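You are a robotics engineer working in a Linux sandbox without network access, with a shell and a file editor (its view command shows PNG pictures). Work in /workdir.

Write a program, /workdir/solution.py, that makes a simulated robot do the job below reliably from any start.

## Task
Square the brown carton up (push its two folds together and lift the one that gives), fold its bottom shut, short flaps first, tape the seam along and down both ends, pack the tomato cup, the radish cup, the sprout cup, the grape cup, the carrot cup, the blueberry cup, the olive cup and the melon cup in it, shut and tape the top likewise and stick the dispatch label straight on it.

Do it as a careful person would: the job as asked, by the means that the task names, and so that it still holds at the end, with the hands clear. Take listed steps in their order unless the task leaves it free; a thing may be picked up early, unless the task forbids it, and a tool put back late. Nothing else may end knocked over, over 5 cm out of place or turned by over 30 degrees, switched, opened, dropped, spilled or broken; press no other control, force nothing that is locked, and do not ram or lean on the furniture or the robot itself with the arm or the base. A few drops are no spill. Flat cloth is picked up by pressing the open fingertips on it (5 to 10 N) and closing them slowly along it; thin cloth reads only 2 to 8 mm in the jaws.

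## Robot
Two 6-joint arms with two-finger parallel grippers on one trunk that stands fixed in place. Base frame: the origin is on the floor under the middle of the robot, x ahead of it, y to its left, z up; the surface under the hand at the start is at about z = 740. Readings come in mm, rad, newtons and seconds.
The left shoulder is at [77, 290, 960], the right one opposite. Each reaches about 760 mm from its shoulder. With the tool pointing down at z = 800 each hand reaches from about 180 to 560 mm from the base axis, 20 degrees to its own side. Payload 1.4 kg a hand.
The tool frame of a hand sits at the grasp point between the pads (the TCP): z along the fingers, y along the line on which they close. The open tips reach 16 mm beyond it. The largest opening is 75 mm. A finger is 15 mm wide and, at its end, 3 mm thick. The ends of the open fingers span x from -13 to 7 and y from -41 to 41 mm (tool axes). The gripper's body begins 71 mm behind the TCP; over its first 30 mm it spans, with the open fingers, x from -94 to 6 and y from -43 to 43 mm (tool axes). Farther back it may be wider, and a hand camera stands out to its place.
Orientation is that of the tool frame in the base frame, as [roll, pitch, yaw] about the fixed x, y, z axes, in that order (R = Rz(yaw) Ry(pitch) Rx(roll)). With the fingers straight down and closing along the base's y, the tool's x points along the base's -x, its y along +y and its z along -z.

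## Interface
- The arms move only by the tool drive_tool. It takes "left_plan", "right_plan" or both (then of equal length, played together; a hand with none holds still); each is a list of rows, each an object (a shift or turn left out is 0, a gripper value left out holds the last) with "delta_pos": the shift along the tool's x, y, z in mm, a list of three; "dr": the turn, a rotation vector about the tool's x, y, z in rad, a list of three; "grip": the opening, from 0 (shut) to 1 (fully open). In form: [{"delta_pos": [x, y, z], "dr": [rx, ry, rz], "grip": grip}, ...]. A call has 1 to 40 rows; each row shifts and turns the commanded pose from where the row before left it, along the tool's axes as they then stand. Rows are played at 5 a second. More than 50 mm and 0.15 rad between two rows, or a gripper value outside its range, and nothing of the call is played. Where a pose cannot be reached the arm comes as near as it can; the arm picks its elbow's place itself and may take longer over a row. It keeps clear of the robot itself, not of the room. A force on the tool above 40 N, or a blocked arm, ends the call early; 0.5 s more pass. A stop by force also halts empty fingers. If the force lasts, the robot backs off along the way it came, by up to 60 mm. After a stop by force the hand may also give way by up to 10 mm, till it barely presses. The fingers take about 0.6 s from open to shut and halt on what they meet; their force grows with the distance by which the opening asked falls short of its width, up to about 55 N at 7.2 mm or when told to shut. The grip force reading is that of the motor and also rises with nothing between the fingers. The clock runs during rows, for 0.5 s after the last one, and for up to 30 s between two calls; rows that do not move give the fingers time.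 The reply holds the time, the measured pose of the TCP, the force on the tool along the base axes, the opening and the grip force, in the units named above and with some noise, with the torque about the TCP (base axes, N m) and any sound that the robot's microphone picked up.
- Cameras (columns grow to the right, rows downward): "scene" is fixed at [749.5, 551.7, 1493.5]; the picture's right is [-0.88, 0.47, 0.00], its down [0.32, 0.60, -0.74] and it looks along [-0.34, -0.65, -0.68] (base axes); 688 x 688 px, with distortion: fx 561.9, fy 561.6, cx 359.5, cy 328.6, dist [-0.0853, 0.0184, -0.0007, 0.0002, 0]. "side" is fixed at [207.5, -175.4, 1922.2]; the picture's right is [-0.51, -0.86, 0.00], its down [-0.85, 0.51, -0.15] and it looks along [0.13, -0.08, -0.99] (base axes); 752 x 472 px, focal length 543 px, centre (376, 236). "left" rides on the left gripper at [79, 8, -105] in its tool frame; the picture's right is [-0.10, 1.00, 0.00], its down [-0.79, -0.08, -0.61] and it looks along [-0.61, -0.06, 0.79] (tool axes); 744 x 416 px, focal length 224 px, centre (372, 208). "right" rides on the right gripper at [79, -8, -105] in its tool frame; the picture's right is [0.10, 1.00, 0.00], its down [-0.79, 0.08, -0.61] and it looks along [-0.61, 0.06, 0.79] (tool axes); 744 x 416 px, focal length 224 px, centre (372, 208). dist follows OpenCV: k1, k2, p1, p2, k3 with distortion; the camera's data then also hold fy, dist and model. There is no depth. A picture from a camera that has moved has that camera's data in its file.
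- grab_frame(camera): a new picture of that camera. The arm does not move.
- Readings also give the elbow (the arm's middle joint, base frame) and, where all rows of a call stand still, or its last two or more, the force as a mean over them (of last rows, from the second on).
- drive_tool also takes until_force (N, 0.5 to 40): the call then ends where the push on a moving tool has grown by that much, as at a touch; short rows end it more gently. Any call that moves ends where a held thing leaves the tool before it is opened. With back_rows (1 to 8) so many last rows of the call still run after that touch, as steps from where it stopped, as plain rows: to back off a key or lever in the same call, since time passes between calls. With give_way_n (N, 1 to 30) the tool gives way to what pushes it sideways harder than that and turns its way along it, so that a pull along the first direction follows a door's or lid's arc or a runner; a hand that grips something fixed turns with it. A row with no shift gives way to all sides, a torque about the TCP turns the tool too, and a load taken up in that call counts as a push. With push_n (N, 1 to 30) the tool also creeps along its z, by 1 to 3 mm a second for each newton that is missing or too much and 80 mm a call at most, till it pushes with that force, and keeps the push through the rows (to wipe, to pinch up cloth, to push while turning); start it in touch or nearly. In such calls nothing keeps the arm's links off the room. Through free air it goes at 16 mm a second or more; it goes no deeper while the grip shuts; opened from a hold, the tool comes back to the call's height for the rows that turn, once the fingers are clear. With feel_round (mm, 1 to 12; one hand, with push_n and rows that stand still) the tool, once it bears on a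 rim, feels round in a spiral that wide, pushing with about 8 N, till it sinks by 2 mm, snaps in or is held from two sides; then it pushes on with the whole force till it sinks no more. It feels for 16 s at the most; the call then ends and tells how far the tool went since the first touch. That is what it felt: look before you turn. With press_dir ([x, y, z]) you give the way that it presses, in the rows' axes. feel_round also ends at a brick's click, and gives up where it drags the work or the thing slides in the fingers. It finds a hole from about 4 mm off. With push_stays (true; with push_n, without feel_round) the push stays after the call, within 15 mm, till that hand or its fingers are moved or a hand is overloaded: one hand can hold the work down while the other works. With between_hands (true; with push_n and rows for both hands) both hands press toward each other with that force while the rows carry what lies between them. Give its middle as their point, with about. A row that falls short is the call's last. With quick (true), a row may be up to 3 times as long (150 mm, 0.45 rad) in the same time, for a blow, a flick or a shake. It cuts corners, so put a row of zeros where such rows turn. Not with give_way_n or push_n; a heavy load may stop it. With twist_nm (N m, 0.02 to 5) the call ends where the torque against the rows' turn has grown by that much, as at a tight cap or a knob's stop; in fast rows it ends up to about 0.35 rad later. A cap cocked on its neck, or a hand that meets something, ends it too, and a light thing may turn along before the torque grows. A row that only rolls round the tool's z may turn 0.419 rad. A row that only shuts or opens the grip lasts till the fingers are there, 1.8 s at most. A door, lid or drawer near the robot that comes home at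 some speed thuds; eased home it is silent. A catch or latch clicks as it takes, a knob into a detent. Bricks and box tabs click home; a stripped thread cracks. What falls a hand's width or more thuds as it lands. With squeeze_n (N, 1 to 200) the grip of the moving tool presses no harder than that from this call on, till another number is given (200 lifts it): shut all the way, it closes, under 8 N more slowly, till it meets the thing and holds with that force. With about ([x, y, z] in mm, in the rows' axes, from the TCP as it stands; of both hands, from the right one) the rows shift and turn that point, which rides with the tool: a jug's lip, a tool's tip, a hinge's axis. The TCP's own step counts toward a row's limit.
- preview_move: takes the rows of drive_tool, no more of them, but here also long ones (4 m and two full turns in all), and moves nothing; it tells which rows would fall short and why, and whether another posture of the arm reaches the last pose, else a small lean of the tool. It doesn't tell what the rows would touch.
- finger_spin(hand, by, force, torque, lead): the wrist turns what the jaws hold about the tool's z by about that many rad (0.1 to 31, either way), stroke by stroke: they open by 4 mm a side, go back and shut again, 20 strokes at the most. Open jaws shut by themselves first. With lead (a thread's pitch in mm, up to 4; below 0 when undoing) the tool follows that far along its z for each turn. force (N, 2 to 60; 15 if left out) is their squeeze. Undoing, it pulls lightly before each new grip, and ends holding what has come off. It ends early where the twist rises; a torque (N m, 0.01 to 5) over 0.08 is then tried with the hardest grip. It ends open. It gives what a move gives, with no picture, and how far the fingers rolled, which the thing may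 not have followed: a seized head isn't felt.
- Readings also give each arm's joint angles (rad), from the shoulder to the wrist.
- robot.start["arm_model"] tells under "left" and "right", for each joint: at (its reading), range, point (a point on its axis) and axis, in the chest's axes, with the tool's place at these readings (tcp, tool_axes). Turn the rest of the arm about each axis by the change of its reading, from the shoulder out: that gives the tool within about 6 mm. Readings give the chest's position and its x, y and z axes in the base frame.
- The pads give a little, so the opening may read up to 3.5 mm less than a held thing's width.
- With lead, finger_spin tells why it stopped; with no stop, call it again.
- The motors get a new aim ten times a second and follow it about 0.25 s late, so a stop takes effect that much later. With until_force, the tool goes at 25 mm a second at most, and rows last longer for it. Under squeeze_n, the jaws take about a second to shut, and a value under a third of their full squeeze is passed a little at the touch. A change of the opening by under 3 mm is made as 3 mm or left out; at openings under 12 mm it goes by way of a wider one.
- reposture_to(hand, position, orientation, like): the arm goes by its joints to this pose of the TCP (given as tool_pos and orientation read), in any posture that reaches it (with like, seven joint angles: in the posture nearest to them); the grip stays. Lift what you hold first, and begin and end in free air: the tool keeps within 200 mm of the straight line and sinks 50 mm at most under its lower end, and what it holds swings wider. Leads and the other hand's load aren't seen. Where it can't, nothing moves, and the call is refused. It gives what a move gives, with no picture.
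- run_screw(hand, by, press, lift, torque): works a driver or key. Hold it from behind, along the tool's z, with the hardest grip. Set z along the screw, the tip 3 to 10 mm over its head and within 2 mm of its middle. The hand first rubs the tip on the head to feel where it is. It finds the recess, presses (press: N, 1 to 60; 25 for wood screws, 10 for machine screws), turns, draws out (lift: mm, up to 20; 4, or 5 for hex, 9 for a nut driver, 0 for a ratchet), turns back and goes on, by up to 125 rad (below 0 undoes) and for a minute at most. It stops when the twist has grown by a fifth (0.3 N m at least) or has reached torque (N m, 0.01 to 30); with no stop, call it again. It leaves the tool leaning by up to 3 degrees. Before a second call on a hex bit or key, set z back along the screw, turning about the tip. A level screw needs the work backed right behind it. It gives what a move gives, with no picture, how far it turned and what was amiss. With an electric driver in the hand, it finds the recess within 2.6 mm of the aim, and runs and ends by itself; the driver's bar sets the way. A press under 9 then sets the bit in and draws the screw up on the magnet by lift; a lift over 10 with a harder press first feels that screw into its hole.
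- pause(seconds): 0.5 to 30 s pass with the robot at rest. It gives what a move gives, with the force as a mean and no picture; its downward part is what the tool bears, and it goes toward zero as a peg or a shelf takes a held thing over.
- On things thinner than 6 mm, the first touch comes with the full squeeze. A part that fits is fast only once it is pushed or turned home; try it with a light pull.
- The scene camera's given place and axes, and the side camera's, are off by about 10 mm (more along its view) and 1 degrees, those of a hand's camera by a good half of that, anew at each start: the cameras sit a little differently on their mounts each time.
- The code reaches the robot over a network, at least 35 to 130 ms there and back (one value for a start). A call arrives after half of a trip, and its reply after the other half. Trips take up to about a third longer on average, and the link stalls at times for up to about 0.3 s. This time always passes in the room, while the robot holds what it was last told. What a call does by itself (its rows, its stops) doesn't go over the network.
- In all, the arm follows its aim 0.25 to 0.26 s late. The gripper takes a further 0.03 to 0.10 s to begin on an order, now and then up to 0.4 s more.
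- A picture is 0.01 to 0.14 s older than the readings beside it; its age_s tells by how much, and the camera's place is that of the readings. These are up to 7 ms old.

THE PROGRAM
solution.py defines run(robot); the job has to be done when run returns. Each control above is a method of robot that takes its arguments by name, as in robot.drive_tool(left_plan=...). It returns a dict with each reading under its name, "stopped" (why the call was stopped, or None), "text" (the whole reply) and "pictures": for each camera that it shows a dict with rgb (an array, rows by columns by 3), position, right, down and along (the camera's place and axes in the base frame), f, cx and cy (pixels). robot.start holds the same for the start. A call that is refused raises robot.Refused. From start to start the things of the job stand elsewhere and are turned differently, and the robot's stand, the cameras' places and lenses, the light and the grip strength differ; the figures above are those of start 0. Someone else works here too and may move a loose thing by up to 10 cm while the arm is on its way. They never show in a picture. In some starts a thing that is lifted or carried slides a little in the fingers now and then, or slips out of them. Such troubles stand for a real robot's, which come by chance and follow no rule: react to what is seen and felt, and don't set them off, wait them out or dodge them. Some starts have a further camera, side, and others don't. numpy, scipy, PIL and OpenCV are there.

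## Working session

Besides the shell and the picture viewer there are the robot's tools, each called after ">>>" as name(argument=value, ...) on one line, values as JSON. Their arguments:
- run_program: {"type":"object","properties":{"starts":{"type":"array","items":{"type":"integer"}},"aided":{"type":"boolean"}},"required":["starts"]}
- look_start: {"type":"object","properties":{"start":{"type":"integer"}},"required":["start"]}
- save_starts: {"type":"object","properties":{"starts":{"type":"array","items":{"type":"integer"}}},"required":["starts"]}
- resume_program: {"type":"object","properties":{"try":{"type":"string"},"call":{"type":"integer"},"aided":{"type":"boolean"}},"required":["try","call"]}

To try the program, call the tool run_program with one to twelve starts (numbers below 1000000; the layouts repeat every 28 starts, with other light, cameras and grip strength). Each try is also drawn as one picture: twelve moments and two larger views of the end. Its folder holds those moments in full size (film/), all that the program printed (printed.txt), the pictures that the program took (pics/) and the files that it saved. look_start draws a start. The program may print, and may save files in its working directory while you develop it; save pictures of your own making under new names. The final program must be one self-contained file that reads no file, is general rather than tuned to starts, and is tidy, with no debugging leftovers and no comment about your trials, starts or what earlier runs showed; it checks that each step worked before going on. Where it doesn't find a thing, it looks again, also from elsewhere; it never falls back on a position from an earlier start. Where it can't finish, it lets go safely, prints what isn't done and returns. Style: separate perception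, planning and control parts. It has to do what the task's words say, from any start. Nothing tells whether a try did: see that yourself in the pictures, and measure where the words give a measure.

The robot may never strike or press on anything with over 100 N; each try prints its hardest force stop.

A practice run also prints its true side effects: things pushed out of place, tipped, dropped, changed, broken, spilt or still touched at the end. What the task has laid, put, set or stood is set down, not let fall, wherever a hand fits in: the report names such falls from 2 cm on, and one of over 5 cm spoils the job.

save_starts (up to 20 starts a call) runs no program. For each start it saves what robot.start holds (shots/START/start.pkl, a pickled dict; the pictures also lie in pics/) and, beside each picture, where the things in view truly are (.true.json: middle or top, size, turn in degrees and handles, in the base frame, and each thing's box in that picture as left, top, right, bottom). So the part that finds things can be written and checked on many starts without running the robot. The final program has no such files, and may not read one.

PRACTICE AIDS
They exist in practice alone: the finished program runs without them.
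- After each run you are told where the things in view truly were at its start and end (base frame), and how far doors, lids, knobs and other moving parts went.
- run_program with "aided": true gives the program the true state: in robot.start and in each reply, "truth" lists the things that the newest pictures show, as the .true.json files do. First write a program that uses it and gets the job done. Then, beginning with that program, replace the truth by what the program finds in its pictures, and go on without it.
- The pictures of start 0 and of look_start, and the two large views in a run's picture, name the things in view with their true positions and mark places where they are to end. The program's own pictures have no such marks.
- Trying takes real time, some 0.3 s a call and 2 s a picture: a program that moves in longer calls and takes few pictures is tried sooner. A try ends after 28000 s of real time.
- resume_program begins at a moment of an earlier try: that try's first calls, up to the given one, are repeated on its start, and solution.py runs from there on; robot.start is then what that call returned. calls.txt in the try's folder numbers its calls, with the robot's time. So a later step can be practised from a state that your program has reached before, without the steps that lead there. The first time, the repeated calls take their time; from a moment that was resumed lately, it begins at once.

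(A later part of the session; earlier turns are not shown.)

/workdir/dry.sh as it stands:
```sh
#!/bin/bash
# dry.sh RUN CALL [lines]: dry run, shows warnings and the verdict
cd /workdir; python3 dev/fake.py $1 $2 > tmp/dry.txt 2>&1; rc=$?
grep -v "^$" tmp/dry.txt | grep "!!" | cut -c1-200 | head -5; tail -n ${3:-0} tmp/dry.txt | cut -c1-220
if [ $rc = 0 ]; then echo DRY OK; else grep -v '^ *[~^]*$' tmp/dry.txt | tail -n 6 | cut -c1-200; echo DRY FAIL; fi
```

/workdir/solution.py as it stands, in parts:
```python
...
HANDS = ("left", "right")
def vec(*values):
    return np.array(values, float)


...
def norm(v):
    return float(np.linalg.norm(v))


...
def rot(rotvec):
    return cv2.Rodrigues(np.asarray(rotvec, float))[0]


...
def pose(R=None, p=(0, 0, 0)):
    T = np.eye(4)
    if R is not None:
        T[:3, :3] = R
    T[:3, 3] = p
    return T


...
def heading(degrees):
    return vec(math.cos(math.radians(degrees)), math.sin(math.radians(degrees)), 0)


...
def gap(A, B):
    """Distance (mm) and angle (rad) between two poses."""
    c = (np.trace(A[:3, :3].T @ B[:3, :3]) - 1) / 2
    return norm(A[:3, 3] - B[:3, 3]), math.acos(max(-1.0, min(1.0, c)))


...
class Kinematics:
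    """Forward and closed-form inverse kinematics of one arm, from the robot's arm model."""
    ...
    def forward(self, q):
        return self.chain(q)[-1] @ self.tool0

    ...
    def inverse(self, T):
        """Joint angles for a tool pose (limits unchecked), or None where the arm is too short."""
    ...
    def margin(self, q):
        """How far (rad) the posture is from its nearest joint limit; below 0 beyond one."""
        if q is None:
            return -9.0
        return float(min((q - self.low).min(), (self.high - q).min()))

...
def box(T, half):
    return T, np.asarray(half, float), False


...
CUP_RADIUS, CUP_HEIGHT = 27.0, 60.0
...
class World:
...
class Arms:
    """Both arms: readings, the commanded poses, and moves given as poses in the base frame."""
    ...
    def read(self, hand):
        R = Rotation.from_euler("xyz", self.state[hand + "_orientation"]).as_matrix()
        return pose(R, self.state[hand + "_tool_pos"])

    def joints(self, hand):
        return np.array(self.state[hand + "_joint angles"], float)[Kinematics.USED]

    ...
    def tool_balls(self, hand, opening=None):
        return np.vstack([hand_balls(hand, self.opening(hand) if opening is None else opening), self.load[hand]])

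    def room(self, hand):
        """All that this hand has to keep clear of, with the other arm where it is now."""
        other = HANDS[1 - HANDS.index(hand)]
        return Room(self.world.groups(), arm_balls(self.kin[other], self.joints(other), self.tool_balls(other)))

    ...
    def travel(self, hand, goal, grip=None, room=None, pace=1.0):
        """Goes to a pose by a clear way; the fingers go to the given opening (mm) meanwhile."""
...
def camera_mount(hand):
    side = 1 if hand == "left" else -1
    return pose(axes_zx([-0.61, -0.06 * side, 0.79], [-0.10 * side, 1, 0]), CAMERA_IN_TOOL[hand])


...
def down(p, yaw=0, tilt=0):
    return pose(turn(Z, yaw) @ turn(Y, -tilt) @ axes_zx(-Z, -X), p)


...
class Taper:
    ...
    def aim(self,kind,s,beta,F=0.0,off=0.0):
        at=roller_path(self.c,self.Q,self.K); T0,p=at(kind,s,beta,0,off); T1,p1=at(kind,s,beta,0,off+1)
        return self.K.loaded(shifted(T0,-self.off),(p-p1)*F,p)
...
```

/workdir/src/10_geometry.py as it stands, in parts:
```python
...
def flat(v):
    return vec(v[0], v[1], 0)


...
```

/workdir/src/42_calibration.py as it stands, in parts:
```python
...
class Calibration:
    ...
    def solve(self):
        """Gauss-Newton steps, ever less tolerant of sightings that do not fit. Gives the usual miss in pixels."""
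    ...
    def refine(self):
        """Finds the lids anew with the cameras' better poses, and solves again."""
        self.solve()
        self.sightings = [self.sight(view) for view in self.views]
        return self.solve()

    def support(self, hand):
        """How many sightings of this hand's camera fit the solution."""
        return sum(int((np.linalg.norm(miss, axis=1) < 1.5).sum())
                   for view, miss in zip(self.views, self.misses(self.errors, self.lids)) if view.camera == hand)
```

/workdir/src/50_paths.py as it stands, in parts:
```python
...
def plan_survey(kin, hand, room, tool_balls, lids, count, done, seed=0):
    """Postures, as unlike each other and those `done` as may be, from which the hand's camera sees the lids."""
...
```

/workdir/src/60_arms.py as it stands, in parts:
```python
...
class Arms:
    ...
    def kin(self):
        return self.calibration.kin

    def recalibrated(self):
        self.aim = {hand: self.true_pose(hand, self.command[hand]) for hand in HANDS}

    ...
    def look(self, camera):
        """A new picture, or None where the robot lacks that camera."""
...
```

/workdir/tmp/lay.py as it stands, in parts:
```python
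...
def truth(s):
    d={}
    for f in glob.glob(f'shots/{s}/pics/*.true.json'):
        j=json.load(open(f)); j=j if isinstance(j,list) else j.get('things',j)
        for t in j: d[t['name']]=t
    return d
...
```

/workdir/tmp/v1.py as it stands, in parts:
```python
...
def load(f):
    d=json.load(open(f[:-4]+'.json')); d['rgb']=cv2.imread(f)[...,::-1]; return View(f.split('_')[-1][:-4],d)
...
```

```bash
cd /workdir && cat > src/70_job.py <<'E'


# ================================================================= the job

class Job:
    def __init__(self, robot):
        self.world = World()
        self.arms = Arms(robot, self.world)

    def park(self, hand):
        """Takes an arm to its own side, out of the way of the other and of the cameras."""
        head = 75 * SIDE[hand]
        self.arms.travel(hand, down(flat(self.arms.kin[hand].base) + heading(head) * 270 + Z * 985, head, 12))

    def fixed_views(self):
        return [view for view in map(self.arms.look, ("scene", "side")) if view]

    def calibrate(self):
        arms, calibration = self.arms, self.arms.calibration
        self.world.leaflet = [box(pose(None, [880, 0, 860]), [260, 900, 150])]
        for hand in HANDS:
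            self.park(hand)
        for view in self.fixed_views():
            calibration.add(view)
        for hand in HANDS:
            done = []
            for side, count in ((1, 3), (1, 5), (-1, 3)):
                self.world.cups = {name: p - Z * CUP_HEIGHT for name, p in calibration.lids.items()}
                lids = np.array([p for p in calibration.lids.values() if (p[1] > -130) == (side > 0)])
                if len(lids) == 0 or (hand, side) == ("left", -1):
                    continue
                stops = plan_survey(arms.kin[hand], hand, arms.room(hand), arms.tool_balls(hand), lids, count, done, len(done))
                while stops:
                    q = stops.pop(int(np.argmin(np.linalg.norm(np.array(stops) - arms.joints(hand), axis=1))))
                    arms.travel(hand, arms.kin[hand].forward(q))
                    calibration.add(arms.look(hand))
                    done.append(q)
                calibration.solve()
                arms.recalibrated()
            self.park(hand)
        calibration.refine()
        arms.recalibrated()
        self.world.cups = {name: p - Z * CUP_HEIGHT for name, p in calibration.lids.items()}
E
cat > dev/harness.py <<'E'


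# ------------------------------------------------------------- dev harness
import sys, pickle, os, glob, time, traceback
np.set_printoptions(precision=1, suppress=True, linewidth=220)


class Spy:
    """Dev wrapper round the robot: logs calls, keeps the newest truth."""
    def __init__(self, robot):
        self.r = robot; self.Refused = robot.Refused; self.calls = 0; self.start = dict(robot.start); self.t = robot.start["t"]
        self.truth = {}; self.note(robot.start); self.dry = type(robot).__name__ == 'Fake'; self.arms = None; self.log = open("trace.txt", "w")
    def note(self, r):
        self.fresh = {t["name"]: t for t in r.get("truth", []) or []}
        self.truth.update(self.fresh); self.t = r.get("t", self.t)
    def grab_frame(self, camera):
        r = self.r.grab_frame(camera=camera); self.calls += 1; self.note(r)
        c = self.fresh.get("brown carton")
        print("%3d %5.1f look %s" % (self.calls, self.t, camera), " ".join("%s=%d" % ("".join(w[0] for w in n.split()[2:]), t["now"]) for n, t in self.fresh.items() if "now" in t), (c["centre"], c["yaw"], c["tilt"]) if c else "", file=self.log, flush=True)
        return r
    def pause(self, **k):
        self.calls += 1; r = self.r.pause(**k); self.note(r); return r
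    def drive_tool(self, **k):
        r = self.r.drive_tool(**k); self.calls += 1; self.t = r["t"]
        f = sys._getframe(1)
        while f.f_code.co_name in ("play", "move", "both", "grip", "settle", "travel") and f.f_back: f = f.f_back
        s = "%3d %5.1f %-16s" % (self.calls, r["t"], "%s:%d" % (f.f_code.co_name[:14], f.f_lineno))
        keep = self.arms.state; self.arms.state = r
        for h in HANDS:
            if h + "_plan" in k:
                T = self.arms.read(h); A = self.arms.aim[h]
                s += " %s%s e%s a%.0f F%s o%.1f" % (h[0].upper(), np.round(T[:3, 3]).astype(int), np.round(T[:3, 3] - A[:3, 3]).astype(int), math.degrees(gap(T, A)[1]), np.round(r[h + "_ft_force"]).astype(int), r[h + "_opening"])
        self.arms.state = keep
        extra = [l for l in r["text"].split("\n") if l.strip() and not l.startswith(("t:", "left_", "right_", "stops so", "stopped in", "chest", "left joints", "right joints", "truth", "hardest"))]
        s += " " + (r["stopped"] or "")[:80] + " | ".join(extra)[:130]
        print(s, file=self.log, flush=True)
        if r["stopped"] or [l for l in extra if not l.startswith("heard: rip")]: print(s)
        return r


def signature(state):
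    return tuple(np.round(list(state["left_tool_pos"]) + list(state["right_tool_pos"]), 0)), state["t"]


def checkpoint(job, name):
    """Saves all that is needed to go on from the newest call."""
    arms = job.arms; spy = arms.robot; cal = arms.calibration
    keep = cal.views, cal.sightings; cal.views, cal.sightings = [], []
    state = arms.state; arms.robot = None; arms.state = {k: v for k, v in state.items() if k != "pictures"}
    pickle.dump(dict(job=pickle_free(job), calls=spy.calls, t=spy.t, sig=signature(state), name=name, cams=list(spy.start["pictures"]), truth=spy.truth), open("ck_%d_%s.pkl" % (spy.calls, name), "wb"))
    arms.robot, arms.state = spy, state; cal.views, cal.sightings = keep
    print("== %s done: call %d, t %.0f" % (name, spy.calls, spy.t))


def pickle_free(o):
    """Objects of this file's classes as plain data."""
    if type(o).__name__ in globals() and hasattr(o, "__dict__") and not isinstance(o, type):
        return {"__cls": type(o).__name__, "d": pickle_free(o.__dict__)}
    if isinstance(o, dict): return {k: pickle_free(v) for k, v in o.items()}
    if isinstance(o, (list, tuple)): return type(o)(pickle_free(v) for v in o)
    return o


def thaw(o):
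    if isinstance(o, dict) and "__cls" in o:
        x = object.__new__(globals()[o["__cls"]]); x.__dict__.update(thaw(o["d"])); return x
    if isinstance(o, dict): return {k: thaw(v) for k, v in o.items()}
    if isinstance(o, (list, tuple)): return type(o)(thaw(v) for v in o)
    return o


def revive(ck, spy):
    job = thaw(ck["job"]); arms = job.arms
    fresh = World(); fresh.__dict__.update(job.world.__dict__); job.world = arms.world = fresh
    arms.nominal = arms.calibration.nominal; arms.robot = spy; spy.calls = ck["calls"]; spy.truth = {**ck["truth"], **spy.truth}
    spy.start["pictures"] = dict.fromkeys(ck["cams"])
    return job


def begin(robot):
    """A new job, or the one saved at the moment that is resumed. Also gives the name of the last step done."""
    spy = Spy(robot); last = None
    if getattr(robot, "ck", None): job, last = revive(robot.ck, spy), robot.ck["name"]
    elif robot.start["t"] < 0.01: job = Job(spy)
    else:
        cks = [pickle.load(open(f, "rb")) for f in sorted(glob.glob("/workdir/runs/*/ck_*.pkl"))[::-1]]
        ck = min(cks, key=lambda c: abs(c["t"] - robot.start["t"]) + norm(np.subtract(c["sig"][0], signature(robot.start)[0])))
        job, last = revive(ck, spy), ck["name"]
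    spy.arms = job.arms
    return spy, job, last


def true_cups(spy):
    return {n[:-4]: vec(*t["centre"]) - Z * 30 for n, t in spy.truth.items() if n.endswith(" cup")}
E
cat > mk.sh <<'E'
#!/bin/bash
# usage: mk.sh exp.py  -> solution.py = src + harness + exp
cd /workdir; cat src/*.py dev/harness.py "$@" > solution.py; python3 -m py_compile solution.py
E
cat > dev/fake.py <<'E'
"""python3 dev/fake.py start N | RUN[_start] CALL  - dry run of solution.py on an ideal arm"""
import sys,glob,os,pickle,numpy as np
sys.path.insert(0,'tmp')
G={'__name__':'sol'}; exec(compile(open('solution.py').read(),'solution.py','exec'),G); globals().update({k:v for k,v in G.items() if k not in('__name__','run')})
from lay import truth
class Fake:
    class Refused(Exception): pass
    def __init__(self,state,tr,pics,ck=None):
        self.start=dict(state,truth=tr,pictures=pics); self.s={k:v for k,v in state.items() if k!='pictures'}; self.tr=tr; self.pics=pics; self.ck=ck
        if ck: a=thaw(ck['job']).arms; self.kin=a.nominal; self.T=a.command
        else:
            self.kin={h:Kinematics(state,h) for h in HANDS}
            self.T={h:pose(Rotation.from_euler('xyz',state[h+'_orientation']).as_matrix(),state[h+'_tool_pos']) for h in HANDS}
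    def grab_frame(self,camera):
        p=self.pics[camera]
        if camera in HANDS:
            T=pose(Rotation.from_euler('xyz',self.s[camera+'_orientation']).as_matrix(),self.s[camera+'_tool_pos'])@camera_mount(camera)
            p=dict(p,position=T[:3,3],right=T[:3,0],down=T[:3,1],along=T[:3,2],rgb=p['rgb']*0+90)
        return dict(self.s,truth=self.tr,pictures={camera:p})
    def pause(self,**k): return dict(self.s)
    def drive_tool(self,**k):
        txt=''
        for h in HANDS:
            m=9
            for r in k.get(h+'_plan',[]):
                assert norm(r['delta_pos'])<=50 and norm(r['dr'])<=0.15,r
                self.T[h]=self.T[h]@pose(rot(r['dr']),r['delta_pos']); q=self.kin[h].inverse(self.T[h])
                if self.kin[h].margin(q)<m: m=self.kin[h].margin(q); w=q
                if 'grip' in r: self.s[h+'_opening']=r['grip']*75
                if q is not None: self.s[h+'_joint angles']=np.insert(q,2,0).tolist()
            if m<0.04: txt+=f'!! {h} margin {m:.2f} q={np.round(w,2).tolist() if w is not None else None}\n'
            if h+'_plan' in k: self.s[h+'_tool_pos']=self.T[h][:3,3].tolist(); self.s[h+'_orientation']=Rotation.from_matrix(self.T[h][:3,:3]).as_euler('xyz').tolist(); self.s[h+'_ft_force']=[0,0,0]
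            self.s['t']+=0.25+0.2*len(k.get(h+'_plan',[]))/(1+('left_plan' in k and 'right_plan' in k))
        self.s.update(text=txt,stopped=None); return dict(self.s)
def make(a,b):
    if a=='start':
        st=pickle.load(open(f'/workdir/shots/{b}/start.pkl','rb')); return Fake(st,list(truth(int(b)).values()),st['pictures'])
    f=glob.glob(f'/workdir/runs/{a.zfill(3)}*/ck_{b}_*.pkl')[0]; ck=pickle.load(open(f,'rb'))
    return Fake(thaw(ck['job']).arms.state,list(ck['truth'].values()),pickle.load(open('/workdir/shots/0/start.pkl','rb'))['pictures'],ck)
if __name__=='__main__':
    robot=make(*sys.argv[1:3]); os.makedirs('tmp/dry',exist_ok=True); os.chdir('tmp/dry')
    G['run'](robot)
E
cat > dev/x1.py <<'E'

def run(robot):
    spy, job, last = begin(robot); arms = job.arms; cal = arms.calibration
    job.calibrate(); checkpoint(job, "calibrate")
    print('views', [(v.camera[:2], len(s)) for v, s in zip(cal.views, cal.sightings)], 'miss %.2f' % cal.solve(), [cal.support(h) for h in HANDS])
    for c, e in cal.errors.items(): print(c, np.round(e, 1))
    tc = true_cups(spy); print({n[:3]: (p - tc[n])[:2].round(1).tolist() for n, p in job.world.cups.items() if n in tc})
    pickle.dump([pickle_free(v) for v in cal.views], open('views.pkl', 'wb'))
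E
./mk.sh dev/x1.py && time ./dry.sh start 11 8
```

```text
== calibrate done: call 44, t 87
views [('sc', 6), ('si', 8), ('le', 0), ('le', 0), ('le', 0), ('le', 0), ('le', 0), ('le', 0), ('le', 0), ('le', 0), ('ri', 0), ('ri', 0), ('ri', 0), ('ri', 0), ('ri', 0), ('ri', 0), ('ri', 0), ('ri', 0), ('ri', 0), ('ri
left [ 0.   0.2  0.   0.   0.   0.   0.  -0.9  0.   0.   0.   0.   0.   0.   0.   0.   0. ]
right [ 0.   0.2  0.   0.   0.   0.   0.  -0.9  0.   0.   0.   0.   0.   0.   0.   0.   0. ]
scene [-0.3  0.1 -0.4  1.2 -0.5 -2.7]
side [ 0.2 -0.   0.4 -1.1 -0.4  1.7]
{'car': [13.7, -5.6], 'oli': [13.6, -6.0], 'tom': [12.6, -5.4], 'mel': [14.7, -5.8], 'gra': [12.9, -5.6], 'blu': [13.2, -5.5], 'spr': [12.8, -5.5], 'rad': [11.9, -6.3]}
DRY OK
real	0m6.149s
user	0m5.947s
sys	0m0.382s
```

>>> run_program(starts=[11,5], aided=true)

```text
start 11: the program crashed; ended at 0 s after 0 calls; force stops 0; side effects: none; picture: runs/069_start11/film.png
truly, at the start (base frame, mm): brown carton middle [435.0, 65.0, 742.0], turned -90.0 degrees; tomato cup middle [408.0, 251.0, 770.0], turned 72.0 degrees; brown carton inside top [393.0, 65.0, 828.0], turned -90.0 degrees; radish cup middle [323.0, -532.0, 770.0], turned 174.0 degrees; sprout cup middle [404.0, 373.0, 770.0], turned 97.0 degrees; grape cup middle [504.0, 273.0, 770.0], turned 157.0 degrees; carrot cup middle [660.0, 352.0, 770.0], turned 110.0 degrees; blueberry cup middle [569.0, 384.0, 770.0], turned 164.0 degrees; olive cup middle [620.0, 210.0, 770.0], turned -94.0 degrees; melon cup middle [778.0, 278.0, 770.0], turned -145.0 degrees; dispatch label middle [510.0, -475.0, 815.0], turned -90.0 degrees; brown carton back bottom flap middle [344.0, -105.0, 752.0], turned to 0.0 degrees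 (shut 90.0, open 0.0); brown carton front bottom flap middle [344.0, 65.0, 742.0], turned to 0.0 degrees (shut 90.0, open 0.0); brown carton left bottom flap middle [348.0, 105.0, 749.0], turned to 0.0 degrees (shut 90.0, open 0.0); brown carton back wall middle [435.0, -105.0, 752.0], turned to 178.0 degrees (shut 90.0, open 0.0); brown carton left wall middle [435.0, 105.0, 749.0], turned to 2.0 degrees (shut 90.0, open 0.0)
truly, at the end (base frame, mm): brown carton middle [435.0, 65.0, 742.0], turned -90.0 degrees; tomato cup middle [408.0, 251.0, 770.0], turned 72.0 degrees; brown carton inside top [393.0, 65.0, 828.0], turned -90.0 degrees; radish cup middle [323.0, -532.0, 770.0], turned 174.0 degrees; sprout cup middle [404.0, 373.0, 770.0], turned 97.0 degrees; grape cup middle [504.0, 273.0, 770.0], turned 157.0 degrees; carrot cup middle [660.0, 352.0, 770.0], turned 110.0 degrees; blueberry cup middle [569.0, 384.0, 770.0], turned 164.0 degrees; olive cup middle [620.0, 210.0, 770.0], turned -94.0 degrees; melon cup middle [778.0, 278.0, 770.0], turned -145.0 degrees; dispatch label middle [510.0, -475.0, 815.0], turned -90.0 degrees; brown carton back bottom flap middle [344.0, -105.0, 752.0], turned to 0.0 degrees (shut 90.0, open 0.0); brown carton front bottom flap middle [344.0, 65.0, 742.0], turned to 0.0 degrees (shut 90.0, open 0.0); brown carton left bottom flap middle [348.0, 105.0, 749.0], turned to 0.0 degrees (shut 90.0, open 0.0); brown carton back wall middle [435.0, -105.0, 752.0], turned to 178.0 degrees (shut 90.0, open 0.0); brown carton left wall middle [435.0, 105.0, 749.0], turned to 2.0 degrees (shut 90.0, open 0.0)
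truly, parts that move: brown carton back bottom flap turns from 90 (shut) to 0 (open) degrees: 0 at the start, 0 to 0 on the way, 0 at the end; brown carton front bottom flap turns from 90 (shut) to 0 (open) degrees: 0 at the start, 0 to 0 on the way, 0 at the end; brown carton left bottom flap turns from 90 (shut) to 0 (open) degrees: 0 at the start, 0 to 0 on the way, 0 at the end; brown carton back wall turns from 90 (shut) to 0 (open) degrees: 178 at the start, 178 to 178 on the way, 178 at the end; brown carton left wall turns from 90 (shut) to 0 (open) degrees: 2 at the start, 2 to 2 on the way, 2 at the end
Traceback (most recent call last):
  File "solution.py", line 1173, in run
    spy, job, last = begin(robot); arms = job.arms; cal = arms.calibration
                     ~~~~~^^^^^^^
  File "solution.py", line 1159, in begin
    if getattr(robot, "ck", None): job, last = revive(robot.ck, spy), robot.ck["name"]
                                               ~~~~~~^^^^^^^^^^^^^^^
  File "solution.py", line 1149, in revive
    job = thaw(ck["job"]); arms = job.arms
               ~~^^^^^^^
TypeError: 'function' object is not subscriptable

start 5: the program crashed; ended at 0 s after 0 calls; force stops 0; side effects: none; picture: runs/069_start5/film.png
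truly, at the start (base frame, mm): brown carton middle [366.0, 56.0, 742.0], turned -105.0 degrees; tomato cup middle [211.0, 199.0, 770.0], turned -89.0 degrees; brown carton inside top [326.0, 67.0, 828.0], turned -105.0 degrees; radish cup middle [240.0, -665.0, 770.0], turned -138.0 degrees; sprout cup middle [317.0, 260.0, 770.0], turned 127.0 degrees; grape cup middle [232.0, 356.0, 770.0], turned 128.0 degrees; carrot cup middle [565.0, -40.0, 770.0], turned -180.0 degrees; blueberry cup middle [604.0, 282.0, 770.0], turned 138.0 degrees; olive cup middle [500.0, 235.0, 770.0], turned 29.0 degrees; melon cup middle [632.0, 164.0, 770.0], turned 107.0 degrees; dispatch label middle [388.0, -623.0, 815.0], turned -72.0 degrees; brown carton back wall middle [322.0, -108.0, 752.0], turned to 178.0 degrees (shut 90.0, open 0.0); brown carton right wall middle [311.0, -147.0, 745.0], turned to 2.0 degrees (shut 90.0, open 0.0); brown carton back bottom flap middle [234.0, -84.0, 752.0], turned to 0.0 degrees (shut 90.0, open 0.0); brown carton back top flap middle [410.0, -131.0, 752.0], turned to 0.0 degrees (shut 90.0, open 0.0); brown carton right bottom flap middle [227.0, -124.0, 745.0], turned to -0.0 degrees (shut 90.0, open 0.0)
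truly, at the end (base frame, mm): brown carton middle [366.0, 56.0, 742.0], turned -105.0 degrees; tomato cup middle [211.0, 199.0, 770.0], turned -89.0 degrees; brown carton inside top [326.0, 67.0, 828.0], turned -105.0 degrees; radish cup middle [240.0, -665.0, 770.0], turned -138.0 degrees; sprout cup middle [317.0, 260.0, 770.0], turned 127.0 degrees; grape cup middle [232.0, 356.0, 770.0], turned 128.0 degrees; carrot cup middle [565.0, -40.0, 770.0], turned -180.0 degrees; blueberry cup middle [604.0, 282.0, 770.0], turned 138.0 degrees; olive cup middle [500.0, 235.0, 770.0], turned 29.0 degrees; melon cup middle [632.0, 164.0, 770.0], turned 107.0 degrees; dispatch label middle [388.0, -623.0, 815.0], turned -72.0 degrees; brown carton back wall middle [322.0, -108.0, 752.0], turned to 178.0 degrees (shut 90.0, open 0.0); brown carton right wall middle [311.0, -147.0, 745.0], turned to 2.0 degrees (shut 90.0, open 0.0); brown carton back bottom flap middle [234.0, -84.0, 752.0], turned to 0.0 degrees (shut 90.0, open 0.0); brown carton back top flap middle [410.0, -131.0, 752.0], turned to 0.0 degrees (shut 90.0, open 0.0); brown carton right bottom flap middle [227.0, -124.0, 745.0], turned to -0.0 degrees (shut 90.0, open 0.0)
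truly, parts that move: brown carton back wall turns from 90 (shut) to 0 (open) degrees: 178 at the start, 178 to 178 on the way, 178 at the end; brown carton right wall turns from 90 (shut) to 0 (open) degrees: 2 at the start, 2 to 2 on the way, 2 at the end; brown carton back bottom flap turns from 90 (shut) to 0 (open) degrees: 0 at the start, 0 to 0 on the way, 0 at the end; brown carton back top flap turns from 90 (shut) to 0 (open) degrees: 0 at the start, 0 to 0 on the way, 0 at the end; brown carton right bottom flap turns from 90 (shut) to 0 (open) degrees: -0 at the start, -0 to -0 on the way, -0 at the end
Traceback (most recent call last):
  File "solution.py", line 1173, in run
    spy, job, last = begin(robot); arms = job.arms; cal = arms.calibration
                     ~~~~~^^^^^^^
  File "solution.py", line 1159, in begin
    if getattr(robot, "ck", None): job, last = revive(robot.ck, spy), robot.ck["name"]
                                               ~~~~~~^^^^^^^^^^^^^^^
  File "solution.py", line 1149, in revive
    job = thaw(ck["job"]); arms = job.arms
               ~~^^^^^^^
TypeError: 'function' object is not subscriptable
```

```bash
cd /workdir && ls && ls src dev && wc -l src/*.py dev/*.py && cat dev/harness.py && cat dev/x1.py && cat mk.sh dry.sh
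```

```text
__pycache__
dev
dry.sh
film.py
mk.sh
mont.py
pics
runs
shots
solution.py
src
start0
tmp
dev:
arms.py
body.py
cam.py
ctl.py
e1.py
e10.py
e11.py
e12.py
e13.py
e14.py
e15.py
e16.py
e17.py
e18.py
e19.py
e2.py
e20.py
e21.py
e22.py
e23.py
e24.py
e25.py
e26.py
e27.py
e28.py
e29.py
e3.py
e4.py
e5.py
e6.py
e7.py
e8.py
e9.py
fake.py
harness.py
kin.py
lib2.py
plans.py
t0.py
tools.py
world.py
x1.py

src:
10_geometry.py
20_kinematics.py
30_body.py
35_things.py
40_views.py
42_calibration.py
50_paths.py
60_arms.py
70_job.py
   151 src/10_geometry.py
   128 src/20_kinematics.py
   102 src/30_body.py
    77 src/35_things.py
   147 src/40_views.py
    82 src/42_calibration.py
   167 src/50_paths.py
   179 src/60_arms.py
    43 src/70_job.py
   118 dev/arms.py
   179 dev/body.py
    21 dev/cam.py
   241 dev/ctl.py
    20 dev/e1.py
    41 dev/e10.py
    28 dev/e11.py
    29 dev/e12.py
    27 dev/e13.py
    20 dev/e14.py
    46 dev/e15.py
    45 dev/e16.py
    65 dev/e17.py
    12 dev/e18.py
    87 dev/e19.py
    19 dev/e2.py
    25 dev/e20.py
    19 dev/e21.py
    22 dev/e22.py
    15 dev/e23.py
    17 dev/e24.py
    13 dev/e25.py
    18 dev/e26.py
    12 dev/e27.py
    11 dev/e28.py
    23 dev/e29.py
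    11 dev/e3.py
    16 dev/e4.py
    19 dev/e5.py
    14 dev/e6.py
    18 dev/e7.py
    31 dev/e8.py
    28 dev/e9.py
    42 dev/fake.py
    94 dev/harness.py
   218 dev/kin.py
   194 dev/lib2.py
   159 dev/plans.py
    46 dev/t0.py
   131 dev/tools.py
   105 dev/world.py
     8 dev/x1.py
  3383 total


# ------------------------------------------------------------- dev harness
import sys, pickle, os, glob, time, traceback
np.set_printoptions(precision=1, suppress=True, linewidth=220)


class Spy:
    """Dev wrapper round the robot: logs calls, keeps the newest truth."""
    def __init__(self, robot):
        self.r = robot; self.Refused = robot.Refused; self.calls = 0; self.start = dict(robot.start); self.t = robot.start["t"]
        self.truth = {}; self.note(robot.start); self.dry = type(robot).__name__ == 'Fake'; self.arms = None; self.log = open("trace.txt", "w")
    def note(self, r):
        self.fresh = {t["name"]: t for t in r.get("truth", []) or []}
        self.truth.update(self.fresh); self.t = r.get("t", self.t)
    def grab_frame(self, camera):
        r = self.r.grab_frame(camera=camera); self.calls += 1; self.note(r)
        c = self.fresh.get("brown carton")
        print("%3d %5.1f look %s" % (self.calls, self.t, camera), " ".join("%s=%d" % ("".join(w[0] for w in n.split()[2:]), t["now"]) for n, t in self.fresh.items() if "now" in t), (c["centre"], c["yaw"], c["tilt"]) if c else "", file=self.log, flush=True)
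        return r
    def pause(self, **k):
        self.calls += 1; r = self.r.pause(**k); self.note(r); return r
    def drive_tool(self, **k):
        r = self.r.drive_tool(**k); self.calls += 1; self.t = r["t"]
        f = sys._getframe(1)
        while f.f_code.co_name in ("play", "move", "both", "grip", "settle", "travel") and f.f_back: f = f.f_back
        s = "%3d %5.1f %-16s" % (self.calls, r["t"], "%s:%d" % (f.f_code.co_name[:14], f.f_lineno))
        keep = self.arms.state; self.arms.state = r
        for h in HANDS:
            if h + "_plan" in k:
                T = self.arms.read(h); A = self.arms.aim[h]
                s += " %s%s e%s a%.0f F%s o%.1f" % (h[0].upper(), np.round(T[:3, 3]).astype(int), np.round(T[:3, 3] - A[:3, 3]).astype(int), math.degrees(gap(T, A)[1]), np.round(r[h + "_ft_force"]).astype(int), r[h + "_opening"])
        self.arms.state = keep
        extra = [l for l in r["text"].split("\n") if l.strip() and not l.startswith(("t:", "left_", "right_", "stops so", "stopped in", "chest", "left joints", "right joints", "truth", "hardest"))]
        s += " " + (r["stopped"] or "")[:80] + " | ".join(extra)[:130]
        print(s, file=self.log, flush=True)
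        if r["stopped"] or [l for l in extra if not l.startswith("heard: rip")]: print(s)
        return r


def signature(state):
    return tuple(np.round(list(state["left_tool_pos"]) + list(state["right_tool_pos"]), 0)), state["t"]


def checkpoint(job, name):
    """Saves all that is needed to go on from the newest call."""
    arms = job.arms; spy = arms.robot; cal = arms.calibration
    keep = cal.views, cal.sightings; cal.views, cal.sightings = [], []
    state = arms.state; arms.robot = None; arms.state = {k: v for k, v in state.items() if k != "pictures"}
    pickle.dump(dict(job=pickle_free(job), calls=spy.calls, t=spy.t, sig=signature(state), name=name, cams=list(spy.start["pictures"]), truth=spy.truth), open("ck_%d_%s.pkl" % (spy.calls, name), "wb"))
    arms.robot, arms.state = spy, state; cal.views, cal.sightings = keep
    print("== %s done: call %d, t %.0f" % (name, spy.calls, spy.t))


def pickle_free(o):
    """Objects of this file's classes as plain data."""
    if type(o).__name__ in globals() and hasattr(o, "__dict__") and not isinstance(o, type):
        return {"__cls": type(o).__name__, "d": pickle_free(o.__dict__)}
    if isinstance(o, dict): return {k: pickle_free(v) for k, v in o.items()}
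    if isinstance(o, (list, tuple)): return type(o)(pickle_free(v) for v in o)
    return o


def thaw(o):
    if isinstance(o, dict) and "__cls" in o:
        x = object.__new__(globals()[o["__cls"]]); x.__dict__.update(thaw(o["d"])); return x
    if isinstance(o, dict): return {k: thaw(v) for k, v in o.items()}
    if isinstance(o, (list, tuple)): return type(o)(thaw(v) for v in o)
    return o


def revive(ck, spy):
    job = thaw(ck["job"]); arms = job.arms
    fresh = World(); fresh.__dict__.update(job.world.__dict__); job.world = arms.world = fresh
    arms.nominal = arms.calibration.nominal; arms.robot = spy; spy.calls = ck["calls"]; spy.truth = {**ck["truth"], **spy.truth}
    spy.start["pictures"] = dict.fromkeys(ck["cams"])
    return job


def begin(robot):
    """A new job, or the one saved at the moment that is resumed. Also gives the name of the last step done."""
    spy = Spy(robot); last = None
    if getattr(robot, "ck", None): job, last = revive(robot.ck, spy), robot.ck["name"]
    elif robot.start["t"] < 0.01: job = Job(spy)
    else:
        cks = [pickle.load(open(f, "rb")) for f in sorted(glob.glob("/workdir/runs/*/ck_*.pkl"))[::-1]]
        ck = min(cks, key=lambda c: abs(c["t"] - robot.start["t"]) + norm(np.subtract(c["sig"][0], signature(robot.start)[0])))
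        job, last = revive(ck, spy), ck["name"]
    spy.arms = job.arms
    return spy, job, last


def true_cups(spy):
    return {n[:-4]: vec(*t["centre"]) - Z * 30 for n, t in spy.truth.items() if n.endswith(" cup")}

def run(robot):
    spy, job, last = begin(robot); arms = job.arms; cal = arms.calibration
    job.calibrate(); checkpoint(job, "calibrate")
    print('views', [(v.camera[:2], len(s)) for v, s in zip(cal.views, cal.sightings)], 'miss %.2f' % cal.solve(), [cal.support(h) for h in HANDS])
    for c, e in cal.errors.items(): print(c, np.round(e, 1))
    tc = true_cups(spy); print({n[:3]: (p - tc[n])[:2].round(1).tolist() for n, p in job.world.cups.items() if n in tc})
    pickle.dump([pickle_free(v) for v in cal.views], open('views.pkl', 'wb'))
#!/bin/bash
# usage: mk.sh exp.py  -> solution.py = src + harness + exp
cd /workdir; cat src/*.py dev/harness.py "$@" > solution.py; python3 -m py_compile solution.py
#!/bin/bash
# dry.sh RUN CALL [lines]: dry run, shows warnings and the verdict
cd /workdir; python3 dev/fake.py $1 $2 > tmp/dry.txt 2>&1; rc=$?
grep -v "^$" tmp/dry.txt | grep "!!" | cut -c1-200 | head -5; tail -n ${3:-0} tmp/dry.txt | cut -c1-220
if [ $rc = 0 ]; then echo DRY OK; else grep -v '^ *[~^]*$' tmp/dry.txt | tail -n 6 | cut -c1-200; echo DRY FAIL; fi
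```

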